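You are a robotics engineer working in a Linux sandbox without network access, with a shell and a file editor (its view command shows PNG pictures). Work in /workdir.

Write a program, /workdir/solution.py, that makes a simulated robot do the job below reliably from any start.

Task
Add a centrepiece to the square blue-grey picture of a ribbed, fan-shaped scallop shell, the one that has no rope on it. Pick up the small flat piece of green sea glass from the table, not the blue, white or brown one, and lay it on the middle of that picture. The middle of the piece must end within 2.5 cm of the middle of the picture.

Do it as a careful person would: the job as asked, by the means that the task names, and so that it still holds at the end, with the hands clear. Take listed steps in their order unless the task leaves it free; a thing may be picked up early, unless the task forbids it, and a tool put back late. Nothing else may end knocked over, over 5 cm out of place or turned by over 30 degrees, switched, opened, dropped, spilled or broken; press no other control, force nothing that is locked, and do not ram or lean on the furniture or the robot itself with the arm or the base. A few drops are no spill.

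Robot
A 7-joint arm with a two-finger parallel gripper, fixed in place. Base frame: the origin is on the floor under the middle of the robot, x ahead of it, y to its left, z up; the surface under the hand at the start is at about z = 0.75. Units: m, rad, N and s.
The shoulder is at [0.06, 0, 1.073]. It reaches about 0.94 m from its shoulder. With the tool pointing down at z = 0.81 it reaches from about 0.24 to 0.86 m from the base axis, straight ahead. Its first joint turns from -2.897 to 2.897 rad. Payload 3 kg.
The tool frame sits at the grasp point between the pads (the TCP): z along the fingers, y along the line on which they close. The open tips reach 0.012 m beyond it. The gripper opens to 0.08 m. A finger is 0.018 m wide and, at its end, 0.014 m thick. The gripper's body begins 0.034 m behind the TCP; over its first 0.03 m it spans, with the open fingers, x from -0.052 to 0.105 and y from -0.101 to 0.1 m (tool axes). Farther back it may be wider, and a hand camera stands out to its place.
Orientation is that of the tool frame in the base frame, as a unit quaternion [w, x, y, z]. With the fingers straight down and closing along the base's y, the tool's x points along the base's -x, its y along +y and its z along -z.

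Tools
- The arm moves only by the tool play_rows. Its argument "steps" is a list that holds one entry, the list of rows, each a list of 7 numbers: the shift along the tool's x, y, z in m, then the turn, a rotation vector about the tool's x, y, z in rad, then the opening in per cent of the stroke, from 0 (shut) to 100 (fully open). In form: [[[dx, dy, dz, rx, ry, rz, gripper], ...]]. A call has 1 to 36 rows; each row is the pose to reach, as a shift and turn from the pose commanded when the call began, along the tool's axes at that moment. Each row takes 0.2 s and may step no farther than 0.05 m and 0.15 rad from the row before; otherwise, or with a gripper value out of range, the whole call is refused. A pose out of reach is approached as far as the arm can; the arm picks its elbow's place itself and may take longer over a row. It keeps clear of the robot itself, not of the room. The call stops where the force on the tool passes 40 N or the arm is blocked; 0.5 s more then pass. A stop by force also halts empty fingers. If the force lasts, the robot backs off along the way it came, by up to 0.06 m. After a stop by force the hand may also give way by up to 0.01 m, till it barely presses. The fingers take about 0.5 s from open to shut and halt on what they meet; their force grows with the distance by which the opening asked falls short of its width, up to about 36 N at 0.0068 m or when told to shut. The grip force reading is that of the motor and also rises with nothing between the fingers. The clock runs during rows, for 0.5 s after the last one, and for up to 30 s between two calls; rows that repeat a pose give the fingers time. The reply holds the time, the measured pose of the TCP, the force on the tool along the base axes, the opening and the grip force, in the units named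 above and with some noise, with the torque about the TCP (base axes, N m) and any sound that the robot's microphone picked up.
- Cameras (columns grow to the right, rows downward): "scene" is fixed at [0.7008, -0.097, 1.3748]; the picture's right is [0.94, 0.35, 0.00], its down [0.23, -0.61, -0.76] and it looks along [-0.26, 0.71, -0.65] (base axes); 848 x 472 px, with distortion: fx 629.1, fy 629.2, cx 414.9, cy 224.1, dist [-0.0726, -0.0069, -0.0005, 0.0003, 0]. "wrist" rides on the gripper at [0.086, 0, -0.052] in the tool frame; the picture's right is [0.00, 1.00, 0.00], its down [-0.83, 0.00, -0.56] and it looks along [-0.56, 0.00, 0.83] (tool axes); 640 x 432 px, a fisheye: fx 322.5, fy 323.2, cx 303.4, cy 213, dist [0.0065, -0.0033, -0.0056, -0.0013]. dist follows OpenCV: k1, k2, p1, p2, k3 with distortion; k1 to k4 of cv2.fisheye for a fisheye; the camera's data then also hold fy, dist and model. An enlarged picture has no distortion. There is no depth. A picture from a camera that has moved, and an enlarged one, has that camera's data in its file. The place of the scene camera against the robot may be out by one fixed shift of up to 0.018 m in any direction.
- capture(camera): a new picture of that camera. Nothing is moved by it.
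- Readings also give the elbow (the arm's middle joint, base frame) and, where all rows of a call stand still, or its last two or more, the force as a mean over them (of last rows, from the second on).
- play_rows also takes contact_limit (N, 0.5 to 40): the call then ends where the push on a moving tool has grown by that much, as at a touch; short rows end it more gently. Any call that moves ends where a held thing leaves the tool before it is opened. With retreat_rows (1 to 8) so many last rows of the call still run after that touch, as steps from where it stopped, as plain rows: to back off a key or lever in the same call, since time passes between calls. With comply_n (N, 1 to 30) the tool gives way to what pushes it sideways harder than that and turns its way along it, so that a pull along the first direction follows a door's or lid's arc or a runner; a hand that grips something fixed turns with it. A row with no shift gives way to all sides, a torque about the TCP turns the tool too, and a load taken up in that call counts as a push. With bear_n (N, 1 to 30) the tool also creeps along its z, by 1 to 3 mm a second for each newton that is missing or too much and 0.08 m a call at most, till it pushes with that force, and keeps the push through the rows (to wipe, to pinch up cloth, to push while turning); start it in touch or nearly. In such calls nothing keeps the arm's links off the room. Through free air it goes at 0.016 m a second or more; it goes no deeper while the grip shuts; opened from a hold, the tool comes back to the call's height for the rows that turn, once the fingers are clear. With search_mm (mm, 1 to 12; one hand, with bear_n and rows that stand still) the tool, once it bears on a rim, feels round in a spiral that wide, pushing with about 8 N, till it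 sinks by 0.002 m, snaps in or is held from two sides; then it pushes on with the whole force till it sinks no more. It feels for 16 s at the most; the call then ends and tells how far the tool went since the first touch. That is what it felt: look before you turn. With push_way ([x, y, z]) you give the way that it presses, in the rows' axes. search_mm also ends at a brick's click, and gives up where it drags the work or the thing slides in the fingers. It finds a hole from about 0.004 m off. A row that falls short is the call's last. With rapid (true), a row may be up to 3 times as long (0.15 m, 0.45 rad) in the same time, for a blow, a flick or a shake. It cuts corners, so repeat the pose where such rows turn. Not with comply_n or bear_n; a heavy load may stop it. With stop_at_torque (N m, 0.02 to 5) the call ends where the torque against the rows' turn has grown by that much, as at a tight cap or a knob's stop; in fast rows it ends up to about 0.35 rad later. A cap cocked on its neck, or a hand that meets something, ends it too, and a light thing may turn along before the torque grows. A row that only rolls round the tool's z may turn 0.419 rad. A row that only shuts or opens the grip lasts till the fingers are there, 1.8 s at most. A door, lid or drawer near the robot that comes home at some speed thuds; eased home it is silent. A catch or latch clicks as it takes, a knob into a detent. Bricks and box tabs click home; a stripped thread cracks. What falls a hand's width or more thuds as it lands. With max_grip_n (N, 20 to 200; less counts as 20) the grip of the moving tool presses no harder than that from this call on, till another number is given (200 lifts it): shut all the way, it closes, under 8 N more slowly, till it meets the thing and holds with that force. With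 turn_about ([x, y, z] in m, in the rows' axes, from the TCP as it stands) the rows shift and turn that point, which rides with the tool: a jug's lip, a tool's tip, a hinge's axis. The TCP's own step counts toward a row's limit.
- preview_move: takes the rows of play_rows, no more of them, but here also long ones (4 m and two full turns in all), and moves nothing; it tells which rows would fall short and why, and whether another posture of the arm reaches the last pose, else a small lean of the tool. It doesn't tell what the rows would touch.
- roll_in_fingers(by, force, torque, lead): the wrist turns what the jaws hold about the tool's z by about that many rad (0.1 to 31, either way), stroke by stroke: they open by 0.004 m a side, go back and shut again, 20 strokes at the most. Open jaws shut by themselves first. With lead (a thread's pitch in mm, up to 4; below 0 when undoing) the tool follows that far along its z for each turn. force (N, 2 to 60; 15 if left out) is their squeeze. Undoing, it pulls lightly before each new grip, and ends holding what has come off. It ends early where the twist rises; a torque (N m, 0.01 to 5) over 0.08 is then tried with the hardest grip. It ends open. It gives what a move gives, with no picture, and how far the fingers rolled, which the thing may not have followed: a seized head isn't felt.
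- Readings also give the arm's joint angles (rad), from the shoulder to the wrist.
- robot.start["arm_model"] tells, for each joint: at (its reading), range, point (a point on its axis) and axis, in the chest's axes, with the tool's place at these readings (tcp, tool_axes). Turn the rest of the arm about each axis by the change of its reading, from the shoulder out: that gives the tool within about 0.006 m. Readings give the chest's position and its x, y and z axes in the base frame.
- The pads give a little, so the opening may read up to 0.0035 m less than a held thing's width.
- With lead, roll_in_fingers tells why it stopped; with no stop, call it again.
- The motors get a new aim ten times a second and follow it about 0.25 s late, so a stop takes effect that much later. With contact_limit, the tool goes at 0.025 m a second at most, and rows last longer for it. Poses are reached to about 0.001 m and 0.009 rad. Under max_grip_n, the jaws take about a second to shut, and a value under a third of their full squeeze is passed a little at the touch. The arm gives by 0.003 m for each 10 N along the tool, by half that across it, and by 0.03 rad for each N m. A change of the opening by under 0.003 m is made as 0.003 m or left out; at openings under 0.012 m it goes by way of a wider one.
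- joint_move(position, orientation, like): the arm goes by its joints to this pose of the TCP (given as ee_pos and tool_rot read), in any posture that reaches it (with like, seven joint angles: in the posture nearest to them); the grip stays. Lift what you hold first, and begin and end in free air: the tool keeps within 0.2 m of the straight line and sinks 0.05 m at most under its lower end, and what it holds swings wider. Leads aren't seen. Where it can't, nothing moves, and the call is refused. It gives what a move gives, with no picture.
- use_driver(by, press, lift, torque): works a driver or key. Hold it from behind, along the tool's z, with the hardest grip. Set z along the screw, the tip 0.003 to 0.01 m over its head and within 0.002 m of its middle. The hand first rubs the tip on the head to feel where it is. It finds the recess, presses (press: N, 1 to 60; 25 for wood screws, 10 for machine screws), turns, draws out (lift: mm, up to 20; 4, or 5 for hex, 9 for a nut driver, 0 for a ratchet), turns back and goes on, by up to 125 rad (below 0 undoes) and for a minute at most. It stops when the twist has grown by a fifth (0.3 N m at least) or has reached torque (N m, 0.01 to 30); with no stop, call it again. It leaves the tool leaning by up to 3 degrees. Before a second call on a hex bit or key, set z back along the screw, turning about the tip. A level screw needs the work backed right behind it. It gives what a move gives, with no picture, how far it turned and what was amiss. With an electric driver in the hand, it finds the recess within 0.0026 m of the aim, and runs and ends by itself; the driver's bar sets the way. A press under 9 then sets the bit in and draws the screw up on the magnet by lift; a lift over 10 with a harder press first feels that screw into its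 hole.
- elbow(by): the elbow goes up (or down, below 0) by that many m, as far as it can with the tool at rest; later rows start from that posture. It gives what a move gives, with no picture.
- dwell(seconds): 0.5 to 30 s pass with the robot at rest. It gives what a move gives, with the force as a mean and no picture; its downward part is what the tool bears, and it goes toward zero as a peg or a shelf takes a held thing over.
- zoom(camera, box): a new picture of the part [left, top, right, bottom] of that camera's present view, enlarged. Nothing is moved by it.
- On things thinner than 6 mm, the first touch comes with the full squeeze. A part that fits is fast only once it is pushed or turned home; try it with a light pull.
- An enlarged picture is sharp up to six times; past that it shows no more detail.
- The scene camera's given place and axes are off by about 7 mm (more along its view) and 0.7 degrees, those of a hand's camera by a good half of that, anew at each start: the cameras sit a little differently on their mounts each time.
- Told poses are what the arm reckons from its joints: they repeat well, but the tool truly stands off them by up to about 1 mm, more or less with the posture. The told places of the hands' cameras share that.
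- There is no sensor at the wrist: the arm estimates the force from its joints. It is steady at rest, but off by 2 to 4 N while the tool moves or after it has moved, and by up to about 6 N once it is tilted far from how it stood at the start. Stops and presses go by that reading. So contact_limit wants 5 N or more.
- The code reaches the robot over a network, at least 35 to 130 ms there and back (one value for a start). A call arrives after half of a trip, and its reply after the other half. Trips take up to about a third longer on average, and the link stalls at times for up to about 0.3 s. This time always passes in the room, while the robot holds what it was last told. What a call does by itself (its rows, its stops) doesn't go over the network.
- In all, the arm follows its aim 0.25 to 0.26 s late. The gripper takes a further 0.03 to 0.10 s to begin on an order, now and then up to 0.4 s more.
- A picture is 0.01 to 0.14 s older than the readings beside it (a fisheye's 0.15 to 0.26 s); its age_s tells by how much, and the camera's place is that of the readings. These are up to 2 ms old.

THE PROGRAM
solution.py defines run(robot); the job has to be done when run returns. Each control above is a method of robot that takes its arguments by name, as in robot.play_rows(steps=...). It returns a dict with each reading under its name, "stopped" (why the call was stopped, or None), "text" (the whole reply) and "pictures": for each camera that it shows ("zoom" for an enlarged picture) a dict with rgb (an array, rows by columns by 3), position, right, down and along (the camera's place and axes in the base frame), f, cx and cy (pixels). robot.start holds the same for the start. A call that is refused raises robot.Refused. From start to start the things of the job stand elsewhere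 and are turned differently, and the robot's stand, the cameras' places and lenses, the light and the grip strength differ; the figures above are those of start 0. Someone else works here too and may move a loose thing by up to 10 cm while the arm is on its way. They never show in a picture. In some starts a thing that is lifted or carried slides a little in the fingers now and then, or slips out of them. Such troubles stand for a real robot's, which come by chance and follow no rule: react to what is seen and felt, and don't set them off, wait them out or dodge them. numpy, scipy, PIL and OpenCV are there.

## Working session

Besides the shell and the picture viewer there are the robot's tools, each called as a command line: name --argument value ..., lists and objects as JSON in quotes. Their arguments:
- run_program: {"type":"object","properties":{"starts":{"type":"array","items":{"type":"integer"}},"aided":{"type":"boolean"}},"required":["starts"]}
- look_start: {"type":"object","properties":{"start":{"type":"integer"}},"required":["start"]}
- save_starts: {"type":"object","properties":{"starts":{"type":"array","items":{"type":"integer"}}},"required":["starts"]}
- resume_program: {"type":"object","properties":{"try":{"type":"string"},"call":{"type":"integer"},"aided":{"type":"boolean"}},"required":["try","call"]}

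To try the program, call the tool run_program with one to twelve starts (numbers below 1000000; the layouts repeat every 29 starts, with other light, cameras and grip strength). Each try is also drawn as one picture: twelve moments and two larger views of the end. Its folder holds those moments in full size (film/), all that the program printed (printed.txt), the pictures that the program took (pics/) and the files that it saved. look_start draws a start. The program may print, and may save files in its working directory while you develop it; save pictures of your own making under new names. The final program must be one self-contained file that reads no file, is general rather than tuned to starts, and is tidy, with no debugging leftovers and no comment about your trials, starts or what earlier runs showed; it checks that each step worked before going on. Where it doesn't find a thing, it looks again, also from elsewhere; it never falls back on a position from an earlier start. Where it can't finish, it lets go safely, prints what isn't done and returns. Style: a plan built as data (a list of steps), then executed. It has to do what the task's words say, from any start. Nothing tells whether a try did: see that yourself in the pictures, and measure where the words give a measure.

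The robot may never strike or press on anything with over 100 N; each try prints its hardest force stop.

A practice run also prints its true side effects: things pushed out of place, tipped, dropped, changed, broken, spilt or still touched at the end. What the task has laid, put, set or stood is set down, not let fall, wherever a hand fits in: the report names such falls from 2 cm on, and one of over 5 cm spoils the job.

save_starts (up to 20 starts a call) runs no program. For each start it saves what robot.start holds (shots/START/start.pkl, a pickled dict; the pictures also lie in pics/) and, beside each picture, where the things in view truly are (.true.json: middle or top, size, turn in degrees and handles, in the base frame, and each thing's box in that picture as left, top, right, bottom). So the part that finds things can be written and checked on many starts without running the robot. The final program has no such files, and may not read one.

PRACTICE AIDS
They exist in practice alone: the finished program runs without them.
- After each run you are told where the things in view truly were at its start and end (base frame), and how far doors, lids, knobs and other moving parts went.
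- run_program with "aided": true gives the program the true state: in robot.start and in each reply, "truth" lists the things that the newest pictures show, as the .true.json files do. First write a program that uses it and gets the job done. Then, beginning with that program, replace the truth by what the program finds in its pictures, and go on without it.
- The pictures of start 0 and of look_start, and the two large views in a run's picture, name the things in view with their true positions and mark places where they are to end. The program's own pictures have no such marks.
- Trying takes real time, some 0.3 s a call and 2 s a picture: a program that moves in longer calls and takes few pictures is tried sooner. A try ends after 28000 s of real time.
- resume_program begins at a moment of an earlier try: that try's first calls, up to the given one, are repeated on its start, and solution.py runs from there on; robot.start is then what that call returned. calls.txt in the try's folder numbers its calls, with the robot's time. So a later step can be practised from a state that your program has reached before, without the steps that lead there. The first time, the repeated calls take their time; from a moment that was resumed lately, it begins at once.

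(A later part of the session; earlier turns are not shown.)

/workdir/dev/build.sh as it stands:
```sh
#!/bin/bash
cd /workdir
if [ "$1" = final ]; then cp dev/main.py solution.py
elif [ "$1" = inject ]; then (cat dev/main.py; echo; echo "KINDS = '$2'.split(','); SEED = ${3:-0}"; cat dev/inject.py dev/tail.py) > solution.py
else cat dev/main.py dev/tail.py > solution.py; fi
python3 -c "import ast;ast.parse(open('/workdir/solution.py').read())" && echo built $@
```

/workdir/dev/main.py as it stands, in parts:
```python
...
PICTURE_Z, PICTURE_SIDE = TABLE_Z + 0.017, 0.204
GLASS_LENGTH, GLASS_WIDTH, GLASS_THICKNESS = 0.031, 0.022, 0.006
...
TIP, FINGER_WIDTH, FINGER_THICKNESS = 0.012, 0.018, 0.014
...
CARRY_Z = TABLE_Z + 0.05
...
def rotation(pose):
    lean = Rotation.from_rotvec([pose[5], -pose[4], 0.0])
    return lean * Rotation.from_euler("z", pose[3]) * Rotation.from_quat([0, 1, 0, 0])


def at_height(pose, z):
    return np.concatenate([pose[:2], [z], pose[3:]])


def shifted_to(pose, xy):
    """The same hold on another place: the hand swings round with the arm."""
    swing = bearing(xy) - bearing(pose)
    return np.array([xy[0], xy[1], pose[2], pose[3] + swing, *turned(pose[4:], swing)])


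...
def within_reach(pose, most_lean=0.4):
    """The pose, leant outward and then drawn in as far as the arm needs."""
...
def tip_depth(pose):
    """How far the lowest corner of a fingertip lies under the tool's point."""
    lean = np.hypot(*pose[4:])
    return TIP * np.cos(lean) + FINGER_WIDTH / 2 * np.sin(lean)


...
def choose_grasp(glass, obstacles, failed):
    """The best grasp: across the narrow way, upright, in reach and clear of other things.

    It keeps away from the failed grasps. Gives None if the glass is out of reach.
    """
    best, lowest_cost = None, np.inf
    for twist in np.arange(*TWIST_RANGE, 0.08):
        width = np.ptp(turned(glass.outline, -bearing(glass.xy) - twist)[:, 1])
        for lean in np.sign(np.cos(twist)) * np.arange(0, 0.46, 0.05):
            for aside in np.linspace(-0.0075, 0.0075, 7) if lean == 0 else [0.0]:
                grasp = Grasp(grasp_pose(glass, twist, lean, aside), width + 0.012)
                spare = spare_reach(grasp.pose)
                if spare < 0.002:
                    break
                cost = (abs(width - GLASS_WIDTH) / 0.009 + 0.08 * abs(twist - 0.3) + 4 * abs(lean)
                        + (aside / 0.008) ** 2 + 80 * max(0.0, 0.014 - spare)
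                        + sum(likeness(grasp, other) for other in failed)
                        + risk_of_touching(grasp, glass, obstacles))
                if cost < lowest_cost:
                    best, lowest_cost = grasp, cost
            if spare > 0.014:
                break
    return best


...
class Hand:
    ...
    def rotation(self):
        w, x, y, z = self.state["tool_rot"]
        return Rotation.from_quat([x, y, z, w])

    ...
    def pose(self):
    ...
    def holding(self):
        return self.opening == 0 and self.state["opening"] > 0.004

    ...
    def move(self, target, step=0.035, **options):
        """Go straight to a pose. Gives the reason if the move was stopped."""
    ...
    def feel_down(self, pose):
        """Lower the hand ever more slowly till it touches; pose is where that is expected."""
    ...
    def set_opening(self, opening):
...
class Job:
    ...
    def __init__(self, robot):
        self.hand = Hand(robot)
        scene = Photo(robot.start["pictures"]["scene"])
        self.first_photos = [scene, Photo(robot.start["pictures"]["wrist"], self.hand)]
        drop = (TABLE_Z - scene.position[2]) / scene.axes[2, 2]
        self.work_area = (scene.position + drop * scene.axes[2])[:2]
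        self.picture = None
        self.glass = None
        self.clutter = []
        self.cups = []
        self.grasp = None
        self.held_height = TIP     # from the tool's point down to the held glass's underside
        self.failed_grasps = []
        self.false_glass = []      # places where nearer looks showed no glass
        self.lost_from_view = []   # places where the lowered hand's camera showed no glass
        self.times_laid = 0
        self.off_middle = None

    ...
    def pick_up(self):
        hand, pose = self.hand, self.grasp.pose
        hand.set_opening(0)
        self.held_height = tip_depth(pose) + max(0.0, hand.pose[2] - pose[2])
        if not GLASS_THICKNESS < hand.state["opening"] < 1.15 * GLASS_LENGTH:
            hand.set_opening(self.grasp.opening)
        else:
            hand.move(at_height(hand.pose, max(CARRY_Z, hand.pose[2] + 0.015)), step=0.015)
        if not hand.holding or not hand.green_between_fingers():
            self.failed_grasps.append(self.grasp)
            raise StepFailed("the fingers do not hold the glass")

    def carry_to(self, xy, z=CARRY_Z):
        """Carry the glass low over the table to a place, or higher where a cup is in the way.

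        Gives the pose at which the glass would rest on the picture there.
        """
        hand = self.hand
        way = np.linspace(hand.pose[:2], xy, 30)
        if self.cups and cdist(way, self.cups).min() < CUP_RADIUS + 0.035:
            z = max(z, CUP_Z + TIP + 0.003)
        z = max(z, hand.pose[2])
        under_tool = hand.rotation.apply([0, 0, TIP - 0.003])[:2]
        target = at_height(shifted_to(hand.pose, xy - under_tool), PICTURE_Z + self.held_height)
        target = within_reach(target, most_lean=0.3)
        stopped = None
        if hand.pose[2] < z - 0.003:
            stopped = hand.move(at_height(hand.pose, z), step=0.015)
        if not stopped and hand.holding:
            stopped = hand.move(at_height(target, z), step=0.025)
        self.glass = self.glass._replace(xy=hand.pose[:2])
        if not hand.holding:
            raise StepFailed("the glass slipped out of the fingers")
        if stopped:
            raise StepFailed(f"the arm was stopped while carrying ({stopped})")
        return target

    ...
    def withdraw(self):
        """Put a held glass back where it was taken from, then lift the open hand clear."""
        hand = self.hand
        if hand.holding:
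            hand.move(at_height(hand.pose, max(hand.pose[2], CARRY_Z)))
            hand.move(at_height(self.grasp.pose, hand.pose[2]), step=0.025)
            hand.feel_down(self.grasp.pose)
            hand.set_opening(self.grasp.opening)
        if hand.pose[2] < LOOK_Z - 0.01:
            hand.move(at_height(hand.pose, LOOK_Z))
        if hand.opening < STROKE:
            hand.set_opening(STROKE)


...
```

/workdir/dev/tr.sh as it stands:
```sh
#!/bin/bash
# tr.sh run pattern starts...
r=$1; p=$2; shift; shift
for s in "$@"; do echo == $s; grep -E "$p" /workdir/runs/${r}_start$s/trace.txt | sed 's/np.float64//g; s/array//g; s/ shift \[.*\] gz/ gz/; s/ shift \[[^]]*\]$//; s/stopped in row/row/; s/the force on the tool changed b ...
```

run_program --starts '[8,12,14,16,7,17,37,45]'

```text
start 8: the program ran to its end; ended at 118 s after 79 calls; force stops 0; side effects: none; picture: runs/013_start8/film.png
truly, at the start (base frame, m): green sea glass middle [0.456, 0.614, 0.753], turned -151.0 degrees; scallop canvas top [0.612, 0.384, 0.767], turned -180.0 degrees; scallop canvas middle [0.612, 0.384, 0.761], turned -180.0 degrees
truly, at the end (base frame, m): green sea glass middle [0.612, 0.382, 0.772], turned -164.0 degrees; scallop canvas top [0.612, 0.384, 0.767], turned -180.0 degrees; scallop canvas middle [0.612, 0.384, 0.761], turned -180.0 degrees; black cup middle [0.632, 0.566, 0.772], turned 180.0 degrees; blue sea glass middle [0.431, 0.5, 0.753], turned 180.0 degrees; paper plate middle [0.831, 0.548, 0.758], turned 180.0 degrees; teaspoon middle [0.685, 0.735, 0.757], turned -30.0 degrees; bamboo skewer middle [1.0, 0.429, 0.762], turned -124.0 degrees; hanging rope middle [0.288, 0.572, 0.772]; black brush middle [0.752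, 0.755, 0.755], turned -41.0 degrees; pink scallop shell middle [0.58, 0.774, 0.756], turned -165.0 degrees; white scallop shell middle [0.505, 0.76, 0.756], turned 150.0 degrees; nautilus picture middle [0.221, 0.459, 0.761], turned -177.0 degrees; crushed glass jar lid middle [1.008, 0.583, 0.865], turned -172.0 degrees; auger shell middle [0.402, 0.734, 0.757], turned -160.0 degrees; crushed glass jar middle [1.008, 0.583, 0.809], turned -172.0 degrees
line up: the glass has been moved
carry: injected drop: edge
Done: the green sea glass lies 0.3 cm from the middle of the scallop picture.

start 12: the program ran to its end; ended at 101 s after 66 calls; force stops 0; side effects: none; picture: runs/013_start12/film.png
truly, at the start (base frame, m): green sea glass middle [0.45, 0.612, 0.753], turned 92.0 degrees; scallop canvas top [0.612, 0.384, 0.767], turned -180.0 degrees; nautilus picture middle [0.221, 0.459, 0.761], turned -177.0 degrees; rope knot middle [0.227, 0.559, 0.78], turned 180.0 degrees; hanging rope middle [0.179, 0.603, 0.76]; hanging rope middle [0.288, 0.572, 0.772]; brown sea glass middle [0.064, 0.726, 0.753], turned -39.0 degrees
truly, at the end (base frame, m): green sea glass middle [0.613, 0.385, 0.772], turned 68.0 degrees; scallop canvas top [0.612, 0.384, 0.767], turned -180.0 degrees; scallop canvas middle [0.612, 0.384, 0.761], turned -180.0 degrees; black cup middle [0.632, 0.566, 0.772], turned 180.0 degrees; blue sea glass middle [0.431, 0.5, 0.753], turned 180.0 degrees; paper plate middle [0.831, 0.548, 0.758], turned 180.0 degrees; teaspoon middle [0.685, 0.735, 0.757], turned -30.0 degrees; hanging rope middle [0.288, 0.572, 0.772]; white scallop shell middle [0.505, 0.76, 0.756], turned 150.0 degrees; pink scallop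 shell middle [0.58, 0.774, 0.756], turned -165.0 degrees; black brush middle [0.752, 0.755, 0.755], turned -41.0 degrees; bamboo skewer middle [1.0, 0.429, 0.762], turned -124.0 degrees; nautilus picture middle [0.221, 0.459, 0.761], turned -177.0 degrees; auger shell middle [0.402, 0.734, 0.757], turned -160.0 degrees; rope knot middle [0.227, 0.559, 0.78], turned 180.0 degrees; crushed glass jar lid middle [1.008, 0.583, 0.865], turned -172.0 degrees
carry: injected drop: edge
Done: the green sea glass lies 0.0 cm from the middle of the scallop picture.

start 14: the program ran to its end; ended at 118 s after 79 calls; force stops 0; side effects: none; picture: runs/013_start14/film.png
truly, at the start (base frame, m): green sea glass middle [0.529, 0.614, 0.753], turned 21.0 degrees; scallop canvas top [0.662, 0.435, 0.767], turned -180.0 degrees; nautilus picture middle [0.271, 0.509, 0.761], turned -177.0 degrees; rope knot middle [0.277, 0.609, 0.78], turned 180.0 degrees; hanging rope middle [0.338, 0.622, 0.772]; blue sea glass middle [0.481, 0.55, 0.753], turned -180.0 degrees; hanging rope middle [0.229, 0.653, 0.76]; scallop canvas middle [0.662, 0.435, 0.761], turned -180.0 degrees
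truly, at the end (base frame, m): green sea glass middle [0.662, 0.432, 0.772], turned 31.0 degrees; scallop canvas top [0.663, 0.433, 0.767], turned -179.0 degrees; scallop canvas middle [0.663, 0.433, 0.761], turned -179.0 degrees; black cup middle [0.682, 0.617, 0.772], turned -180.0 degrees; blue sea glass middle [0.481, 0.55, 0.753], turned -180.0 degrees; paper plate middle [0.881, 0.598, 0.758], turned -180.0 degrees; teaspoon middle [0.735, 0.785, 0.757], turned -30.0 degrees; hanging rope middle [0.338, 0.622, 0.772]; bamboo skewer middle [1.05, 0.48, 0.762], turned -124.0 degrees; black brush middle [0.802, 0.805, 0.755], turned -41.0 degrees; pink scallop shell middle [0.63, 0.825, 0.756], turned -165.0 degrees; white scallop shell middle [0.555, 0.81, 0.756], turned 150.0 degrees; nautilus picture middle [0.271, 0.509, 0.761], turned -177.0 degrees; crushed glass jar lid middle [1.057, 0.633, 0.865], turned -172.0 degrees; auger shell middle [0.452, 0.784, 0.757], turned -160.0 degrees; crushed glass jar middle [1.057, 0.633, 0.809], turned -172.0 degrees
line up: the glass has been moved
carry: injected drop: edge
Done: the green sea glass lies 0.2 cm from the middle of the scallop picture.

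start 16: the program ran to its end; ended at 139 s after 96 calls; force stops 0; side effects: none; picture: runs/013_start16/film.png
truly, at the start (base frame, m): green sea glass middle [0.511, 0.569, 0.753], turned 164.0 degrees; scallop canvas top [0.612, 0.435, 0.767], turned -180.0 degrees; scallop canvas middle [0.612, 0.435, 0.761], turned -180.0 degrees; blue sea glass middle [0.431, 0.55, 0.753], turned -180.0 degrees; nautilus picture middle [0.221, 0.509, 0.761], turned -177.0 degrees
truly, at the end (base frame, m): green sea glass middle [0.6, 0.434, 0.772], turned 95.0 degrees; scallop canvas top [0.612, 0.435, 0.767], turned -180.0 degrees; scallop canvas middle [0.612, 0.435, 0.761], turned -180.0 degrees; black cup middle [0.632, 0.617, 0.772], turned -180.0 degrees; blue sea glass middle [0.431, 0.55, 0.753], turned -180.0 degrees; paper plate middle [0.831, 0.598, 0.758], turned -180.0 degrees; teaspoon middle [0.685, 0.785, 0.757], turned -30.0 degrees; white scallop shell middle [0.505, 0.81, 0.756], turned 150.0 degrees; nautilus picture middle [0.221, 0.509, 0.761], turned -177.0 degrees; pink scallop shell middle [0.58, 0.825, 0.756], turned -165.0 degrees; black brush middle [0.752, 0.805, 0.755], turned -41.0 degrees; bamboo skewer middle [1.0, 0.48, 0.762], turned -124.0 degrees
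carry: injected drop: edge
carry: the glass slipped out of the fingers
Done: the green sea glass lies 1.1 cm from the middle of the scallop picture.

start 7: the program ran to its end; ended at 112 s after 79 calls; force stops 0; side effects: none; picture: runs/013_start7/film.png
truly, at the start (base frame, m): green sea glass middle [0.456, 0.413, 0.753], turned 176.0 degrees; scallop canvas top [0.612, 0.384, 0.767], turned -180.0 degrees; nautilus picture middle [0.221, 0.459, 0.761], turned -177.0 degrees; rope knot middle [0.227, 0.559, 0.78], turned 180.0 degrees; hanging rope middle [0.288, 0.572, 0.772]; hanging rope middle [0.179, 0.603, 0.76]; blue sea glass middle [0.431, 0.5, 0.753], turned 180.0 degrees; brown sea glass middle [0.064, 0.726, 0.753], turned -39.0 degrees; sand dollar middle [0.285, 0.75, 0.754], turned 180.0 degrees; dried starfish middle [0.207, 0.794, 0.755], turned -170.0 degrees
truly, at the end (base frame, m): green sea glass middle [0.611, 0.385, 0.772], turned 167.0 degrees; scallop canvas top [0.612, 0.384, 0.767], turned -180.0 degrees; scallop canvas middle [0.612, 0.384, 0.761], turned -180.0 degrees; black cup middle [0.632, 0.566, 0.772], turned 180.0 degrees; blue sea glass middle [0.431, 0.5, 0.753], turned 180.0 degrees; paper plate middle [0.831, 0.548, 0.758], turned 180.0 degrees; teaspoon middle [0.685, 0.735, 0.757], turned -30.0 degrees; hanging rope middle [0.288, 0.572, 0.772]; bamboo skewer middle [1.0, 0.429, 0.762], turned -124.0 degrees; black brush middle [0.752, 0.755, 0.755], turned -41.0 degrees; pink scallop shell middle [0.58, 0.774, 0.756], turned -165.0 degrees; white scallop shell middle [0.505, 0.76, 0.756], turned 150.0 degrees; nautilus picture middle [0.221, 0.459, 0.761], turned -177.0 degrees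; crushed glass jar lid middle [1.008, 0.583, 0.865], turned -172.0 degrees; auger shell middle [0.402, 0.734, 0.757], turned -160.0 degrees; crushed glass jar middle [1.008, 0.583, 0.809], turned -172.0 degrees
line up: the glass has been moved
carry: injected drop: edge
Done: the green sea glass lies 0.1 cm from the middle of the scallop picture.

start 17: the program ran to its end; ended at 123 s after 79 calls; force stops 0; side effects: none; picture: runs/013_start17/film.png
truly, at the start (base frame, m): green sea glass middle [0.403, 0.609, 0.753], turned -32.0 degrees; scallop canvas top [0.612, 0.434, 0.767], turned -180.0 degrees; blue sea glass middle [0.431, 0.55, 0.753], turned 180.0 degrees; nautilus picture middle [0.221, 0.509, 0.761], turned -177.0 degrees; hanging rope middle [0.288, 0.622, 0.772]; scallop canvas middle [0.612, 0.434, 0.761], turned -180.0 degrees; rope knot middle [0.227, 0.609, 0.78], turned 180.0 degrees; black cup middle [0.632, 0.616, 0.772], turned 180.0 degrees; hanging rope middle [0.179, 0.653, 0.76]
truly, at the end (base frame, m): green sea glass middle [0.617, 0.429, 0.772], turned -47.0 degrees; scallop canvas top [0.612, 0.434, 0.767], turned -180.0 degrees; scallop canvas middle [0.612, 0.434, 0.761], turned -180.0 degrees; black cup middle [0.632, 0.616, 0.772], turned 180.0 degrees; blue sea glass middle [0.431, 0.55, 0.753], turned 180.0 degrees; paper plate middle [0.831, 0.598, 0.758], turned 180.0 degrees; teaspoon middle [0.685, 0.785, 0.757], turned -30.0 degrees; bamboo skewer middle [1.0, 0.479, 0.762], turned -124.0 degrees; hanging rope middle [0.288, 0.622, 0.772]; black brush middle [0.752, 0.805, 0.755], turned -41.0 degrees; pink scallop shell middle [0.58, 0.824, 0.756], turned -165.0 degrees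; white scallop shell middle [0.505, 0.81, 0.756], turned 150.0 degrees; crushed glass jar lid middle [1.008, 0.633, 0.865], turned -172.0 degrees; nautilus picture middle [0.221, 0.509, 0.761], turned -177.0 degrees; crushed glass jar middle [1.008, 0.633, 0.809], turned -172.0 degrees; auger shell middle [0.403, 0.784, 0.757], turned -160.0 degrees
line up: the glass has been moved
carry: injected drop: edge
Done: the green sea glass lies 0.6 cm from the middle of the scallop picture.

start 37: the program ran to its end; ended at 118 s after 79 calls; force stops 0; side effects: none; picture: runs/013_start37/film.png
truly, at the start (base frame, m): green sea glass middle [0.456, 0.614, 0.753], turned -151.0 degrees; scallop canvas top [0.612, 0.384, 0.767], turned -180.0 degrees; scallop canvas middle [0.612, 0.384, 0.761], turned -180.0 degrees; blue sea glass middle [0.431, 0.5, 0.753], turned 180.0 degrees
truly, at the end (base frame, m): green sea glass middle [0.615, 0.383, 0.773], turned 35.0 degrees; scallop canvas top [0.614, 0.382, 0.767], turned -180.0 degrees; scallop canvas middle [0.614, 0.382, 0.761], turned -180.0 degrees; black cup middle [0.632, 0.566, 0.772], turned 180.0 degrees; blue sea glass middle [0.431, 0.5, 0.753], turned 180.0 degrees; paper plate middle [0.831, 0.548, 0.758], turned 180.0 degrees; teaspoon middle [0.685, 0.735, 0.757], turned -30.0 degrees; bamboo skewer middle [1.0, 0.429, 0.762], turned -124.0 degrees; hanging rope middle [0.288, 0.572, 0.772]; black brush middle [0.752, 0.755, 0.755], turned -41.0 degrees; pink scallop shell middle [0.58, 0.774, 0.756], turned -165.0 degrees; white scallop shell middle [0.505, 0.76, 0.756], turned 150.0 degrees; nautilus picture middle [0.221, 0.459, 0.761], turned -177.0 degrees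; crushed glass jar lid middle [1.008, 0.583, 0.865], turned -172.0 degrees; auger shell middle [0.402, 0.734, 0.757], turned -160.0 degrees; crushed glass jar middle [1.008, 0.583, 0.809], turned -172.0 degrees
line up: the glass does not show where it was measured
carry: injected drop: edge
Done: the green sea glass lies 0.1 cm from the middle of the scallop picture.

start 45: the program ran to its end; ended at 106 s after 66 calls; force stops 0; side effects: none; picture: runs/013_start45/film.png
truly, at the start (base frame, m): green sea glass middle [0.511, 0.569, 0.753], turned 164.0 degrees; scallop canvas top [0.612, 0.435, 0.767], turned -180.0 degrees; nautilus picture middle [0.221, 0.509, 0.761], turned -177.0 degrees; rope knot middle [0.227, 0.609, 0.78], turned 180.0 degrees; hanging rope middle [0.288, 0.622, 0.772]; hanging rope middle [0.179, 0.653, 0.76]; blue sea glass middle [0.431, 0.55, 0.753], turned -180.0 degrees; brown sea glass middle [0.064, 0.776, 0.753], turned -39.0 degrees; sand dollar middle [0.285, 0.8, 0.754], turned -180.0 degrees; auger shell middle [0.402, 0.784, 0.757], turned -160.0 degrees; dried starfish middle [0.207, 0.844, 0.755], turned -170.0 degrees
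truly, at the end (base frame, m): green sea glass middle [0.609, 0.434, 0.772], turned 139.0 degrees; scallop canvas top [0.612, 0.434, 0.767], turned -180.0 degrees; scallop canvas middle [0.612, 0.434, 0.761], turned -180.0 degrees; black cup middle [0.632, 0.617, 0.772], turned -180.0 degrees; blue sea glass middle [0.431, 0.55, 0.753], turned -180.0 degrees; paper plate middle [0.831, 0.598, 0.758], turned -180.0 degrees; teaspoon middle [0.685, 0.785, 0.757], turned -30.0 degrees; hanging rope middle [0.288, 0.622, 0.772]; white scallop shell middle [0.505, 0.81, 0.756], turned 150.0 degrees; pink scallop shell middle [0.58, 0.825, 0.756], turned -165.0 degrees; black brush middle [0.752, 0.805, 0.755], turned -41.0 degrees; bamboo skewer middle [1.0, 0.48, 0.762], turned -124.0 degrees; nautilus picture middle [0.221, 0.509, 0.761], turned -177.0 degrees; rope knot middle [0.227, 0.609, 0.78], turned 180.0 degrees
carry: injected drop: edge
Done: the green sea glass lies 0.1 cm from the middle of the scallop picture.
```

```bash
cd /workdir && dev/tr.sh 013 'INJ|triang|play.*row|grasp|>>>|pick|carry' 16 | sed 's/Grasp(pose=//' | cut -c1-170;  dev/tr.sh 013 'INJ|grasp|measure the glass' 17 37 8 12 14 7 45 | sed 's/Grasp(pose=.*opening=//; s/.*glass \[/glass [/; s/cups.*//' | cut -c1-170
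```

```text
== 16
   triangulate [0.5128 0.5684 0.7532] miss 0.0001 [(([0.5127, 0.5686]), (0.16)), (([0.5128, 0.5684]), (0.18))]
   grasp ([ 0.5104,  0.5694,  0.762 ,  2.7382,  0.    , -0.    ]), opening=(0.03555913793637153)) ('twist 1.84 aside', ([-0.0023,  0.001 ]))
   play 15 {'contact_limit': 6} -> row 12: touch z 0.7619 F [-0.6 -0.7  1. ]
[34.1s cpu 0.0] pick up: pose [ 0.5113  0.5693  0.7995  2.739  -0.0055  0.0032] open 0.0203 pic [0.6127 0.4339] glass [0.5127 0.5685]
INJECT edge [0.5207 0.5567] [-0.092   0.1228]
[37.4s cpu 0.0] carry: pose [ 0.5203  0.5572  0.7998  2.7162 -0.0039  0.0008] open 0.0000 pic [0.6127 0.4339] glass [0.5203 0.5572]
>>> carry: injected drop: edge
   triangulate [0.5215 0.5552 0.7527] miss 0.0001 [(([0.5215, 0.5552]), (0.2)), (([0.5216, 0.555 ]), (0.19))]
   grasp ([0.5214, 0.5551, 0.762 , 1.3573, 0.    , 0.    ]), opening=(0.04273718228771342)) ('twist 0.48 aside', ([0., 0.]))
   play 15 {'contact_limit': 6} -> row 11: touch z 0.7618 F [ 1.  -0.7  0.1]
[80.3s cpu 0.0] pick up: pose [ 0.5212  0.5549  0.7999  1.3554  0.0028 -0.0003] open 0.0287 pic [0.6124 0.4335] glass [0.5214 0.5551]
   play 8 {} -> row 3: the held thing left the tool; the commanded pose is now the measured one z 0.8000 F [-0.1 -2.  -0.8]
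[81.2s cpu 0.0] carry: pose [0.5481 0.5197 0.8    1.2942 0.0044 0.0008] open 0.0000 pic [0.6124 0.4335] glass [0.5481 0.5197]
>>> carry: the glass slipped out of the fingers
   triangulate [0.5139 0.5488 0.7529] miss 0.0003 [(([0.5138, 0.5485]), (0.16)), (([0.5141, 0.5491]), (0.26))]
   grasp ([ 0.5139,  0.5487,  0.762 ,  1.5998, -0.    ,  0.    ]), opening=(0.04124846796672042)) ('twist 0.72 aside', ([0., 0.]))
   play 15 {'contact_limit': 6} -> row 10: touch z 0.7618 F [-0.7 -3.   0.7]
[121.2s cpu 0.0] pick up: pose [0.5134 0.549  0.8002 1.6076 0.     0.    ] open 0.0269 pic [0.6128 0.4338] glass [0.5139 0.5487]
[123.5s cpu 0.3] carry: pose [ 0.6129  0.4331  0.7988  1.3938 -0.0013  0.0015] open 0.0053 pic [0.6127 0.4348] glass [0.6129 0.4331]
   play 4 {'contact_limit': 6} -> row 4: touch z 0.7937 F [-1.7  0.   0.1]
   play 10 {'contact_limit': 6} -> row 4: touch z 0.7937 F [-1.8 -0.1  0.4]
   play 22 {'contact_limit': 6} -> row 6: touch z 0.7934 F [-2.5 -0.2  0.7]
   triangulate [0.6014 0.4329 0.7712] miss 0.0002 [(([0.5982, 0.4412]), (0.3)), (([0.6099, 0.4337]), (0.24))]
>>> Done: the green sea glass lies 1.1 cm from the middle of the scallop picture.
== 17
glass [0.4018 0.61  ] gz 0.7530 misfit 0.19 
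   grasp (0.03414463983464443)) ('twist -0.96 aside', ([0., 0.]))
glass [0.3742 0.5552] gz 0.7530 misfit 0.16 
   grasp (0.03385261973167768)) ('twist 1.20 aside', ([0., 0.]))
INJECT edge [0.4934 0.4938] [-0.1186  0.0601]
glass [0.493  0.4944] gz 0.7530 misfit 0.13 
   grasp (0.03990327674322497)) ('twist -1.04 aside', ([-0.0025,  0.0005]))
== 37
glass [0.4578 0.6142] gz 0.7530 misfit 0.17 
   grasp (0.03383398846156951)) ('twist 0.08 aside', ([0., 0.]))
glass [0.4101 0.6885] gz 0.7530 misfit 0.17 
   grasp (0.03447579766989893)) ('twist -0.88 aside', ([0., 0.]))
INJECT edge [0.5382 0.4961] [-0.0747  0.1123]
glass [0.5843 0.5214] gz 0.7530 misfit 0.21 
   grasp (0.03379519916333869)) ('twist 0.16 aside', ([0., 0.]))
== 8
glass [0.4573 0.6134] gz 0.7530 misfit 0.14 
   grasp (0.03398857549042408)) ('twist -0.40 aside', ([0., 0.]))
glass [0.4186 0.5684] gz 0.7530 misfit 0.15 
   grasp (0.03428306281006491)) ('twist 0.16 aside', ([0., 0.]))
INJECT edge [0.4972 0.4932] [-0.1153  0.1101]
glass [0.4938 0.498 ] gz 0.7530 misfit 0.16 
   grasp (0.03821729605928258)) ('twist -0.80 aside', ([0., 0.]))
== 12
glass [0.4504 0.6105] gz 0.7530 misfit 0.18 
   grasp (0.03409267089524134)) ('twist 0.56 aside', ([0., 0.]))
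INJECT edge [0.5285 0.5012] [-0.0838  0.1173]
glass [0.5277 0.5024] gz 0.7530 misfit 0.15 
   grasp (0.03397870288638494)) ('twist 0.64 aside', ([0., 0.]))
== 14
glass [0.5275 0.6151] gz 0.7530 misfit 0.14 
   grasp (0.03427153577095984)) ('twist 0.08 aside', ([0., 0.]))
glass [0.6117 0.5659] gz 0.7530 misfit 0.17 
   grasp (0.03511814382504312)) ('twist 0.16 aside', ([0.0003, 0.0004]))
INJECT edge [0.6216 0.5409] [-0.0403  0.1062]
glass [0.6207 0.5889] gz 0.7530 misfit 0.15 
   grasp (0.033811445010227356)) ('twist 0.00 aside', ([0.0011, 0.0012]))
== 7
glass [0.4581 0.412 ] gz 0.7530 misfit 0.16 
   grasp (0.03452815525050586)) ('twist -0.24 aside', ([0., 0.]))
glass [0.3839 0.4221] gz 0.7530 misfit 0.16 
   grasp (0.03428328959648255)) ('twist -0.40 aside', ([0., 0.]))
INJECT edge [0.4917 0.4033] [-0.1211  0.0204]
glass [0.4888 0.421 ] gz 0.7530 misfit 0.14 
   grasp (0.03385462248633921)) ('twist -0.72 aside', ([0., 0.]))
== 45
glass [0.5124 0.568 ] gz 0.7530 misfit 0.17 
   grasp (0.03586082447927632)) ('twist 1.76 aside', ([0., 0.]))
INJECT edge [0.5335 0.5409] [-0.079   0.1075]
glass [0.533  0.5833] gz 0.7530 misfit 0.14 
   grasp (0.03546924734344982)) ('twist 1.84 aside', ([0., 0.]))
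```

View /workdir/runs/013_start16/film.png

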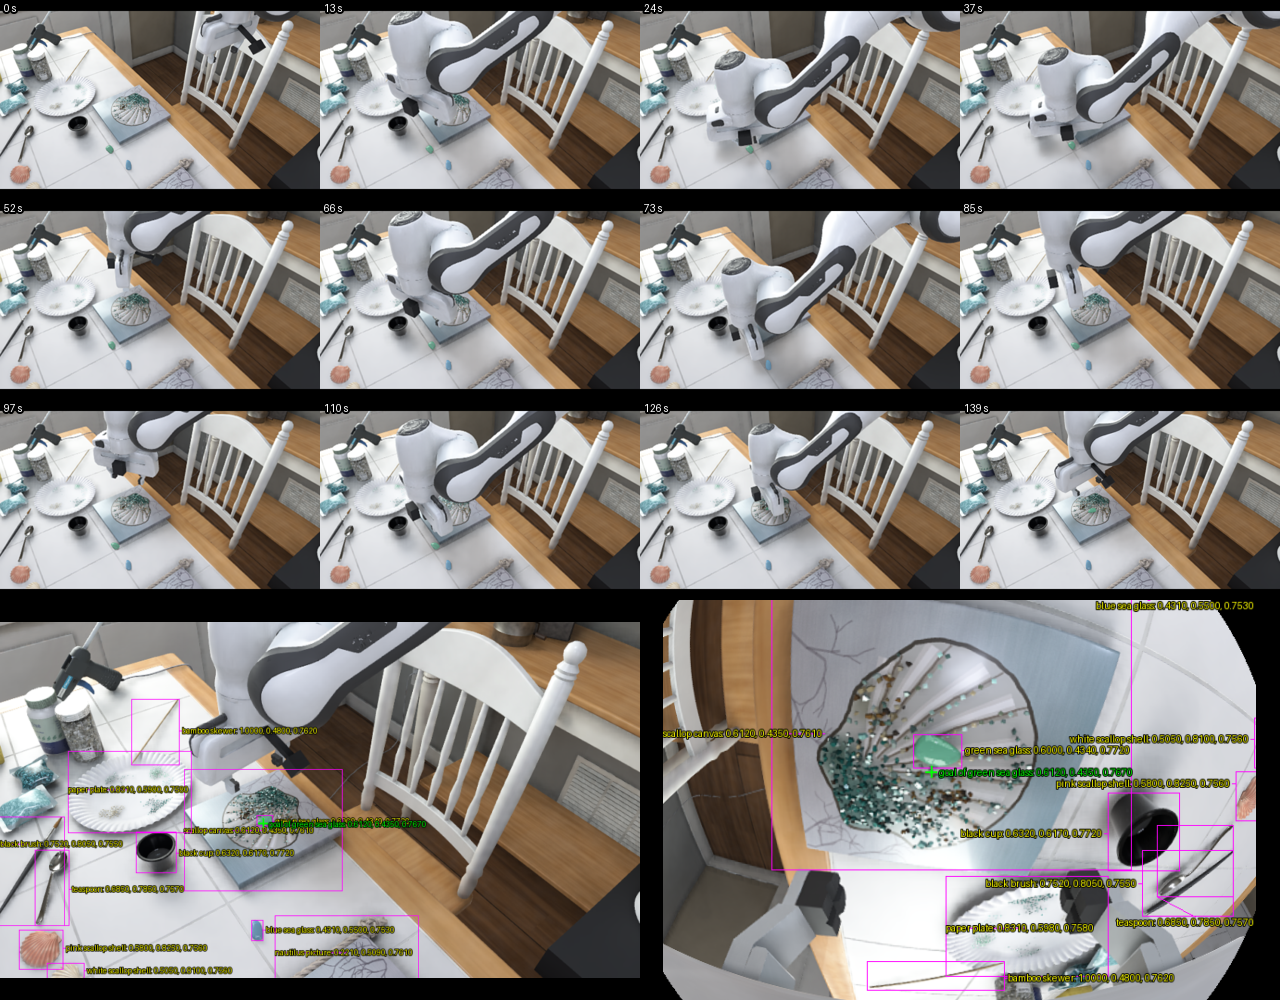

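```bash
cd /workdir && python3 - <<'EOF'
s=open('dev/main.py').read()
def rep(old,new):
    global s
    assert s.count(old)==1,(s.count(old),old)
    s=s.replace(old,new)
rep("cost = (abs(width - GLASS_WIDTH) / 0.009","cost = ((width - GLASS_WIDTH) / 0.009")
rep('''self.opening == 0 and self.state["opening"] > 0.004''','''self.opening == 0 and self.state["opening"] > 0.002''')
rep('''        self.held_height = TIP     # from the tool's point down to the held glass's underside
''','''        self.held_at = None        # the held glass's middle, in the tool frame
        self.held_height = None    # from the tool's point down to the held glass's underside
''')
rep('''        self.held_height = tip_depth(pose) + max(0.0, hand.pose[2] - pose[2])
        if not GLASS_THICKNESS < hand.state["opening"] < 1.15 * GLASS_LENGTH:
            hand.set_opening(self.grasp.opening)
        else:
            hand.move(at_height(hand.pose, max(CARRY_Z, hand.pose[2] + 0.015)), step=0.015)
''','''        from_tool = np.append(self.glass.xy, self.glass.z) - hand.pose[:3]
        self.held_at = hand.rotation.inv().apply(from_tool) * [1, 0, 1]
        self.held_height = tip_depth(pose) + max(0.0, hand.pose[2] - pose[2])
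        if hand.holding and hand.state["opening"] < 1.15 * GLASS_LENGTH:
            hand.move(at_height(hand.pose, max(CARRY_Z, hand.pose[2] + 0.015)), step=0.015)
        else:
            hand.set_opening(self.grasp.opening)
''')
rep('''        under_tool = hand.rotation.apply([0, 0, TIP - 0.003])[:2]
        target = at_height(shifted_to(hand.pose, xy - under_tool), PICTURE_Z + self.held_height)
        target = within_reach(target, most_lean=0.3)
''','''        target = shifted_to(hand.pose, xy - hand.rotation.apply(self.held_at)[:2])
        target = within_reach(at_height(target, PICTURE_Z + self.held_height), most_lean=0.3)
''')
rep('''            hand.feel_down(self.grasp.pose)
            hand.set_opening(self.grasp.opening)
''','''            hand.feel_down(self.grasp.pose)
        if hand.opening == 0:
            hand.set_opening(self.grasp.opening)
''')
open('dev/main.py','w').write(s)
EOF
dev/build.sh inject beads,blue,cup,rope,far,canvas 0
cat > dev/kinds.py <<'EOF'
EOF
grep -n "kind = " dev/inject.py
```

```text
built inject beads,blue,cup,rope,far,canvas 0
12:        kind = KINDS[rng.integers(len(KINDS))]
```

run_program --starts '[29,30,31,32,33,35,36,39]'

```text
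start 29: the program ran to its end; ended at 126 s after 80 calls; force stops 0; side effects: none; picture: runs/014_start29/film.png
truly, at the start (base frame, m): green sea glass middle [0.476, 0.559, 0.753], turned 137.0 degrees; scallop canvas top [0.662, 0.384, 0.767], turned -180.0 degrees
truly, at the end (base frame, m): green sea glass middle [0.665, 0.387, 0.773], turned 94.0 degrees; scallop canvas top [0.662, 0.385, 0.767], turned -180.0 degrees; scallop canvas middle [0.662, 0.385, 0.761], turned -180.0 degrees; black cup middle [0.682, 0.566, 0.772], turned 180.0 degrees; blue sea glass middle [0.481, 0.5, 0.753], turned 180.0 degrees; paper plate middle [0.881, 0.548, 0.758], turned 180.0 degrees; teaspoon middle [0.735, 0.735, 0.757], turned -30.0 degrees; hanging rope middle [0.338, 0.572, 0.772]; pink scallop shell middle [0.63, 0.774, 0.756], turned -165.0 degrees; white scallop shell middle [0.555, 0.76, 0.756], turned 150.0 degrees; black brush middle [0.802, 0.755, 0.755], turned -41.0 degrees; bamboo skewer middle [1.05, 0.429, 0.762], turned -124.0 degrees; nautilus picture middle [0.271, 0.459, 0.761], turned -177.0 degrees; auger shell middle [0.452, 0.734, 0.757], turned -160.0 degrees; rope knot middle [0.277, 0.559, 0.78], turned 180.0 degrees; crushed glass jar middle [1.058, 0.583, 0.809], turned -172.0 degrees
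carry: injected drop: beads
line up: the glass does not show where it was measured
Done: the green sea glass lies 0.2 cm from the middle of the scallop picture.

start 30: the program ran to its end; ended at 102 s after 67 calls; force stops 0; side effects: none; picture: runs/014_start30/film.png
truly, at the start (base frame, m): green sea glass middle [0.458, 0.46, 0.753], turned -112.0 degrees; scallop canvas top [0.612, 0.435, 0.767], turned -180.0 degrees
truly, at the end (base frame, m): green sea glass middle [0.608, 0.432, 0.772], turned -139.0 degrees; scallop canvas top [0.611, 0.435, 0.767], turned -179.0 degrees; scallop canvas middle [0.611, 0.435, 0.761], turned -179.0 degrees; black cup middle [0.632, 0.617, 0.772], turned -180.0 degrees; blue sea glass middle [0.431, 0.55, 0.753], turned -180.0 degrees; paper plate middle [0.831, 0.598, 0.758], turned -180.0 degrees; teaspoon middle [0.685, 0.785, 0.757], turned -30.0 degrees; hanging rope middle [0.288, 0.622, 0.772]; white scallop shell middle [0.505, 0.81, 0.756], turned 150.0 degrees; pink scallop shell middle [0.58, 0.825, 0.756], turned -165.0 degrees; black brush middle [0.752, 0.805, 0.755], turned -41.0 degrees; nautilus picture middle [0.221, 0.509, 0.761], turned -177.0 degrees; bamboo skewer middle [1.0, 0.48, 0.762], turned -124.0 degrees; auger shell middle [0.402, 0.784, 0.757], turned -160.0 degrees; crushed glass jar lid middle [1.007, 0.633, 0.865], turned -172.0 degrees
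carry: injected drop: canvas
Done: the green sea glass lies 0.2 cm from the middle of the scallop picture.

start 31: the program ran to its end; ended at 162 s after 111 calls; force stops 0; side effects: none; picture: runs/014_start31/film.png
truly, at the start (base frame, m): green sea glass middle [0.468, 0.45, 0.753], turned -134.0 degrees; scallop canvas top [0.612, 0.435, 0.767], turned -180.0 degrees; nautilus picture middle [0.221, 0.509, 0.761], turned -177.0 degrees; rope knot middle [0.227, 0.609, 0.78], turned 180.0 degrees; hanging rope middle [0.288, 0.622, 0.772]; hanging rope middle [0.179, 0.653, 0.76]; blue sea glass middle [0.431, 0.55, 0.753], turned -180.0 degrees
truly, at the end (base frame, m): green sea glass middle [0.612, 0.439, 0.772], turned 153.0 degrees; scallop canvas top [0.612, 0.435, 0.767], turned -179.0 degrees; scallop canvas middle [0.612, 0.435, 0.761], turned -179.0 degrees; black cup middle [0.632, 0.617, 0.772], turned -180.0 degrees; blue sea glass middle [0.431, 0.55, 0.753], turned -180.0 degrees; paper plate middle [0.831, 0.598, 0.758], turned -180.0 degrees; teaspoon middle [0.685, 0.785, 0.757], turned -30.0 degrees; hanging rope middle [0.288, 0.622, 0.772]; pink scallop shell middle [0.58, 0.825, 0.756], turned -165.0 degrees; white scallop shell middle [0.505, 0.81, 0.756], turned 150.0 degrees; black brush middle [0.752, 0.805, 0.755], turned -41.0 degrees; bamboo skewer middle [1.0, 0.48, 0.762], turned -124.0 degrees; nautilus picture middle [0.221, 0.509, 0.761], turned -177.0 degrees; auger shell middle [0.402, 0.784, 0.757], turned -160.0 degrees; rope knot middle [0.227, 0.609, 0.78], turned 180.0 degrees; crushed glass jar middle [1.007, 0.633, 0.809], turned -172.0 degrees
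line up: the glass does not show where it was measured
carry: injected drop: rope
carry: the glass slipped out of the fingers
Done: the green sea glass lies 0.4 cm from the middle of the scallop picture.

start 32: the program ran to its end; ended at 122 s after 81 calls; force stops 0; side effects: none; picture: runs/014_start32/film.png
truly, at the start (base frame, m): green sea glass middle [0.451, 0.544, 0.753], turned 155.0 degrees; scallop canvas top [0.612, 0.385, 0.767], turned -180.0 degrees; blue sea glass middle [0.431, 0.5, 0.753], turned -180.0 degrees; nautilus picture middle [0.221, 0.459, 0.761], turned -177.0 degrees; scallop canvas middle [0.612, 0.385, 0.761], turned -180.0 degrees; hanging rope middle [0.288, 0.572, 0.772]; rope knot middle [0.227, 0.559, 0.78], turned 180.0 degrees; black cup middle [0.632, 0.567, 0.772], turned -180.0 degrees
truly, at the end (base frame, m): green sea glass middle [0.61, 0.385, 0.772], turned 178.0 degrees; scallop canvas top [0.612, 0.385, 0.767], turned -180.0 degrees; scallop canvas middle [0.612, 0.385, 0.761], turned -180.0 degrees; black cup middle [0.632, 0.567, 0.772], turned -180.0 degrees; blue sea glass middle [0.431, 0.5, 0.753], turned -180.0 degrees; paper plate middle [0.831, 0.548, 0.758], turned -180.0 degrees; teaspoon middle [0.685, 0.735, 0.757], turned -30.0 degrees; hanging rope middle [0.288, 0.572, 0.772]; bamboo skewer middle [1.0, 0.43, 0.762], turned -124.0 degrees; black brush middle [0.752, 0.755, 0.755], turned -41.0 degrees; pink scallop shell middle [0.58, 0.775, 0.756], turned -165.0 degrees; white scallop shell middle [0.505, 0.76, 0.756], turned 150.0 degrees; nautilus picture middle [0.221, 0.459, 0.761], turned -177.0 degrees; auger shell middle [0.402, 0.734, 0.757], turned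 -160.0 degrees; crushed glass jar lid middle [1.007, 0.583, 0.865], turned -172.0 degrees; crushed glass jar middle [1.007, 0.583, 0.809], turned -172.0 degrees
line up: the glass has been moved
carry: injected drop: cup
Done: the green sea glass lies 0.1 cm from the middle of the scallop picture.

start 33: the program ran to its end; ended at 100 s after 67 calls; force stops 0; side effects: none; picture: runs/014_start33/film.png
truly, at the start (base frame, m): green sea glass middle [0.211, 0.266, 0.753], turned -121.0 degrees; scallop canvas top [0.562, 0.385, 0.767], turned -180.0 degrees
truly, at the end (base frame, m): green sea glass middle [0.56, 0.383, 0.772], turned -141.0 degrees; scallop canvas top [0.562, 0.385, 0.767], turned -179.0 degrees; scallop canvas middle [0.562, 0.385, 0.761], turned -179.0 degrees; black cup middle [0.582, 0.567, 0.772], turned -180.0 degrees; blue sea glass middle [0.381, 0.5, 0.753], turned -180.0 degrees; paper plate middle [0.781, 0.548, 0.758], turned -180.0 degrees; teaspoon middle [0.635, 0.735, 0.757], turned -30.0 degrees; hanging rope middle [0.238, 0.572, 0.772]; white scallop shell middle [0.455, 0.76, 0.756], turned 150.0 degrees; pink scallop shell middle [0.53, 0.775, 0.756], turned -165.0 degrees; black brush middle [0.702, 0.755, 0.755], turned -41.0 degrees; bamboo skewer middle [0.95, 0.43, 0.762], turned -124.0 degrees; nautilus picture middle [0.171, 0.459, 0.761], turned -177.0 degrees; auger shell middle [0.352, 0.734, 0.757], turned -160.0 degrees; crushed glass jar lid middle [0.957, 0.583, 0.865], turned -172.0 degrees; crushed glass jar middle [0.957, 0.583, 0.809], turned -172.0 degrees
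carry: injected drop: beads
Done: the green sea glass lies 0.1 cm from the middle of the scallop picture.

start 35: the program ran to its end; ended at 124 s after 80 calls; force stops 0; side effects: none; picture: runs/014_start35/film.png
truly, at the start (base frame, m): green sea glass middle [0.414, 0.393, 0.753], turned -145.0 degrees; scallop canvas top [0.612, 0.384, 0.767], turned -180.0 degrees; scallop canvas middle [0.612, 0.384, 0.761], turned -180.0 degrees
truly, at the end (base frame, m): green sea glass middle [0.609, 0.384, 0.772], turned -162.0 degrees; scallop canvas top [0.612, 0.384, 0.767], turned -180.0 degrees; scallop canvas middle [0.612, 0.384, 0.761], turned -180.0 degrees; black cup middle [0.632, 0.566, 0.772], turned 180.0 degrees; blue sea glass middle [0.431, 0.5, 0.753], turned 180.0 degrees; paper plate middle [0.831, 0.548, 0.758], turned 180.0 degrees; teaspoon middle [0.685, 0.735, 0.757], turned -30.0 degrees; hanging rope middle [0.288, 0.572, 0.772]; bamboo skewer middle [1.0, 0.429, 0.762], turned -124.0 degrees; black brush middle [0.752, 0.755, 0.755], turned -41.0 degrees; pink scallop shell middle [0.58, 0.774, 0.756], turned -165.0 degrees; white scallop shell middle [0.505, 0.76, 0.756], turned 150.0 degrees; nautilus picture middle [0.221, 0.459, 0.761], turned -177.0 degrees; auger shell middle [0.402, 0.734, 0.757], turned -160.0 degrees; crushed glass jar lid middle [1.008, 0.583, 0.865], turned -172.0 degrees; crushed glass jar middle [1.008, 0.583, 0.809], turned -172.0 degrees
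carry: injected drop: far
line up: the glass has been moved
Done: the green sea glass lies 0.2 cm from the middle of the scallop picture.

start 36: the program ran to its end; ended at 174 s after 111 calls; force stops 0; side effects: none; picture: runs/014_start36/film.png
truly, at the start (base frame, m): green sea glass middle [0.456, 0.413, 0.753], turned 176.0 degrees; scallop canvas top [0.612, 0.385, 0.767], turned -180.0 degrees
truly, at the end (base frame, m): green sea glass middle [0.611, 0.385, 0.772], turned 179.0 degrees; scallop canvas top [0.612, 0.384, 0.767], turned -180.0 degrees; scallop canvas middle [0.612, 0.384, 0.761], turned -180.0 degrees; black cup middle [0.632, 0.567, 0.772], turned -180.0 degrees; blue sea glass middle [0.431, 0.5, 0.753], turned -180.0 degrees; paper plate middle [0.831, 0.548, 0.758], turned -180.0 degrees; teaspoon middle [0.685, 0.735, 0.757], turned -30.0 degrees; hanging rope middle [0.288, 0.572, 0.772]; bamboo skewer middle [1.0, 0.43, 0.762], turned -124.0 degrees; black brush middle [0.752, 0.755, 0.755], turned -41.0 degrees; pink scallop shell middle [0.58, 0.775, 0.756], turned -165.0 degrees; white scallop shell middle [0.505, 0.76, 0.756], turned 150.0 degrees; nautilus picture middle [0.221, 0.459, 0.761], turned -177.0 degrees; crushed glass jar lid middle [1.007, 0.583, 0.865], turned -172.0 degrees; auger shell middle [0.402, 0.734, 0.757], turned -160.0 degrees; crushed glass jar middle [1.007, 0.583, 0.809], turned -172.0 degrees
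line up: the glass has been moved
carry: injected drop: beads
carry: the glass slipped out of the fingers
Done: the green sea glass lies 0.1 cm from the middle of the scallop picture.

start 39: the program ran to its end; ended at 105 s after 68 calls; force stops 0; side effects: none; picture: runs/014_start39/film.png
truly, at the start (base frame, m): green sea glass middle [0.357, 0.273, 0.753], turned -14.0 degrees; scallop canvas top [0.662, 0.384, 0.767], turned -180.0 degrees; scallop canvas middle [0.662, 0.384, 0.761], turned -180.0 degrees; blue sea glass middle [0.481, 0.5, 0.753], turned 180.0 degrees
truly, at the end (base frame, m): green sea glass middle [0.663, 0.385, 0.772], turned 1.0 degrees; scallop canvas top [0.662, 0.384, 0.767], turned -180.0 degrees; scallop canvas middle [0.662, 0.384, 0.761], turned -180.0 degrees; black cup middle [0.682, 0.566, 0.772], turned 180.0 degrees; blue sea glass middle [0.481, 0.5, 0.753], turned 180.0 degrees; paper plate middle [0.881, 0.548, 0.758], turned 180.0 degrees; teaspoon middle [0.735, 0.735, 0.757], turned -30.0 degrees; hanging rope middle [0.338, 0.572, 0.772]; bamboo skewer middle [1.05, 0.429, 0.762], turned -124.0 degrees; black brush middle [0.802, 0.755, 0.755], turned -41.0 degrees; pink scallop shell middle [0.63, 0.774, 0.756], turned -165.0 degrees; white scallop shell middle [0.555, 0.76, 0.756], turned 150.0 degrees; nautilus picture middle [0.271, 0.459, 0.761], turned -177.0 degrees; crushed glass jar lid middle [1.058, 0.583, 0.865], turned -172.0 degrees; auger shell middle [0.452, 0.734, 0.757], turned -160.0 degrees; crushed glass jar middle [1.058, 0.583, 0.809], turned -172.0 degrees
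carry: injected drop: cup
Done: the green sea glass lies 0.1 cm from the middle of the scallop picture.
```

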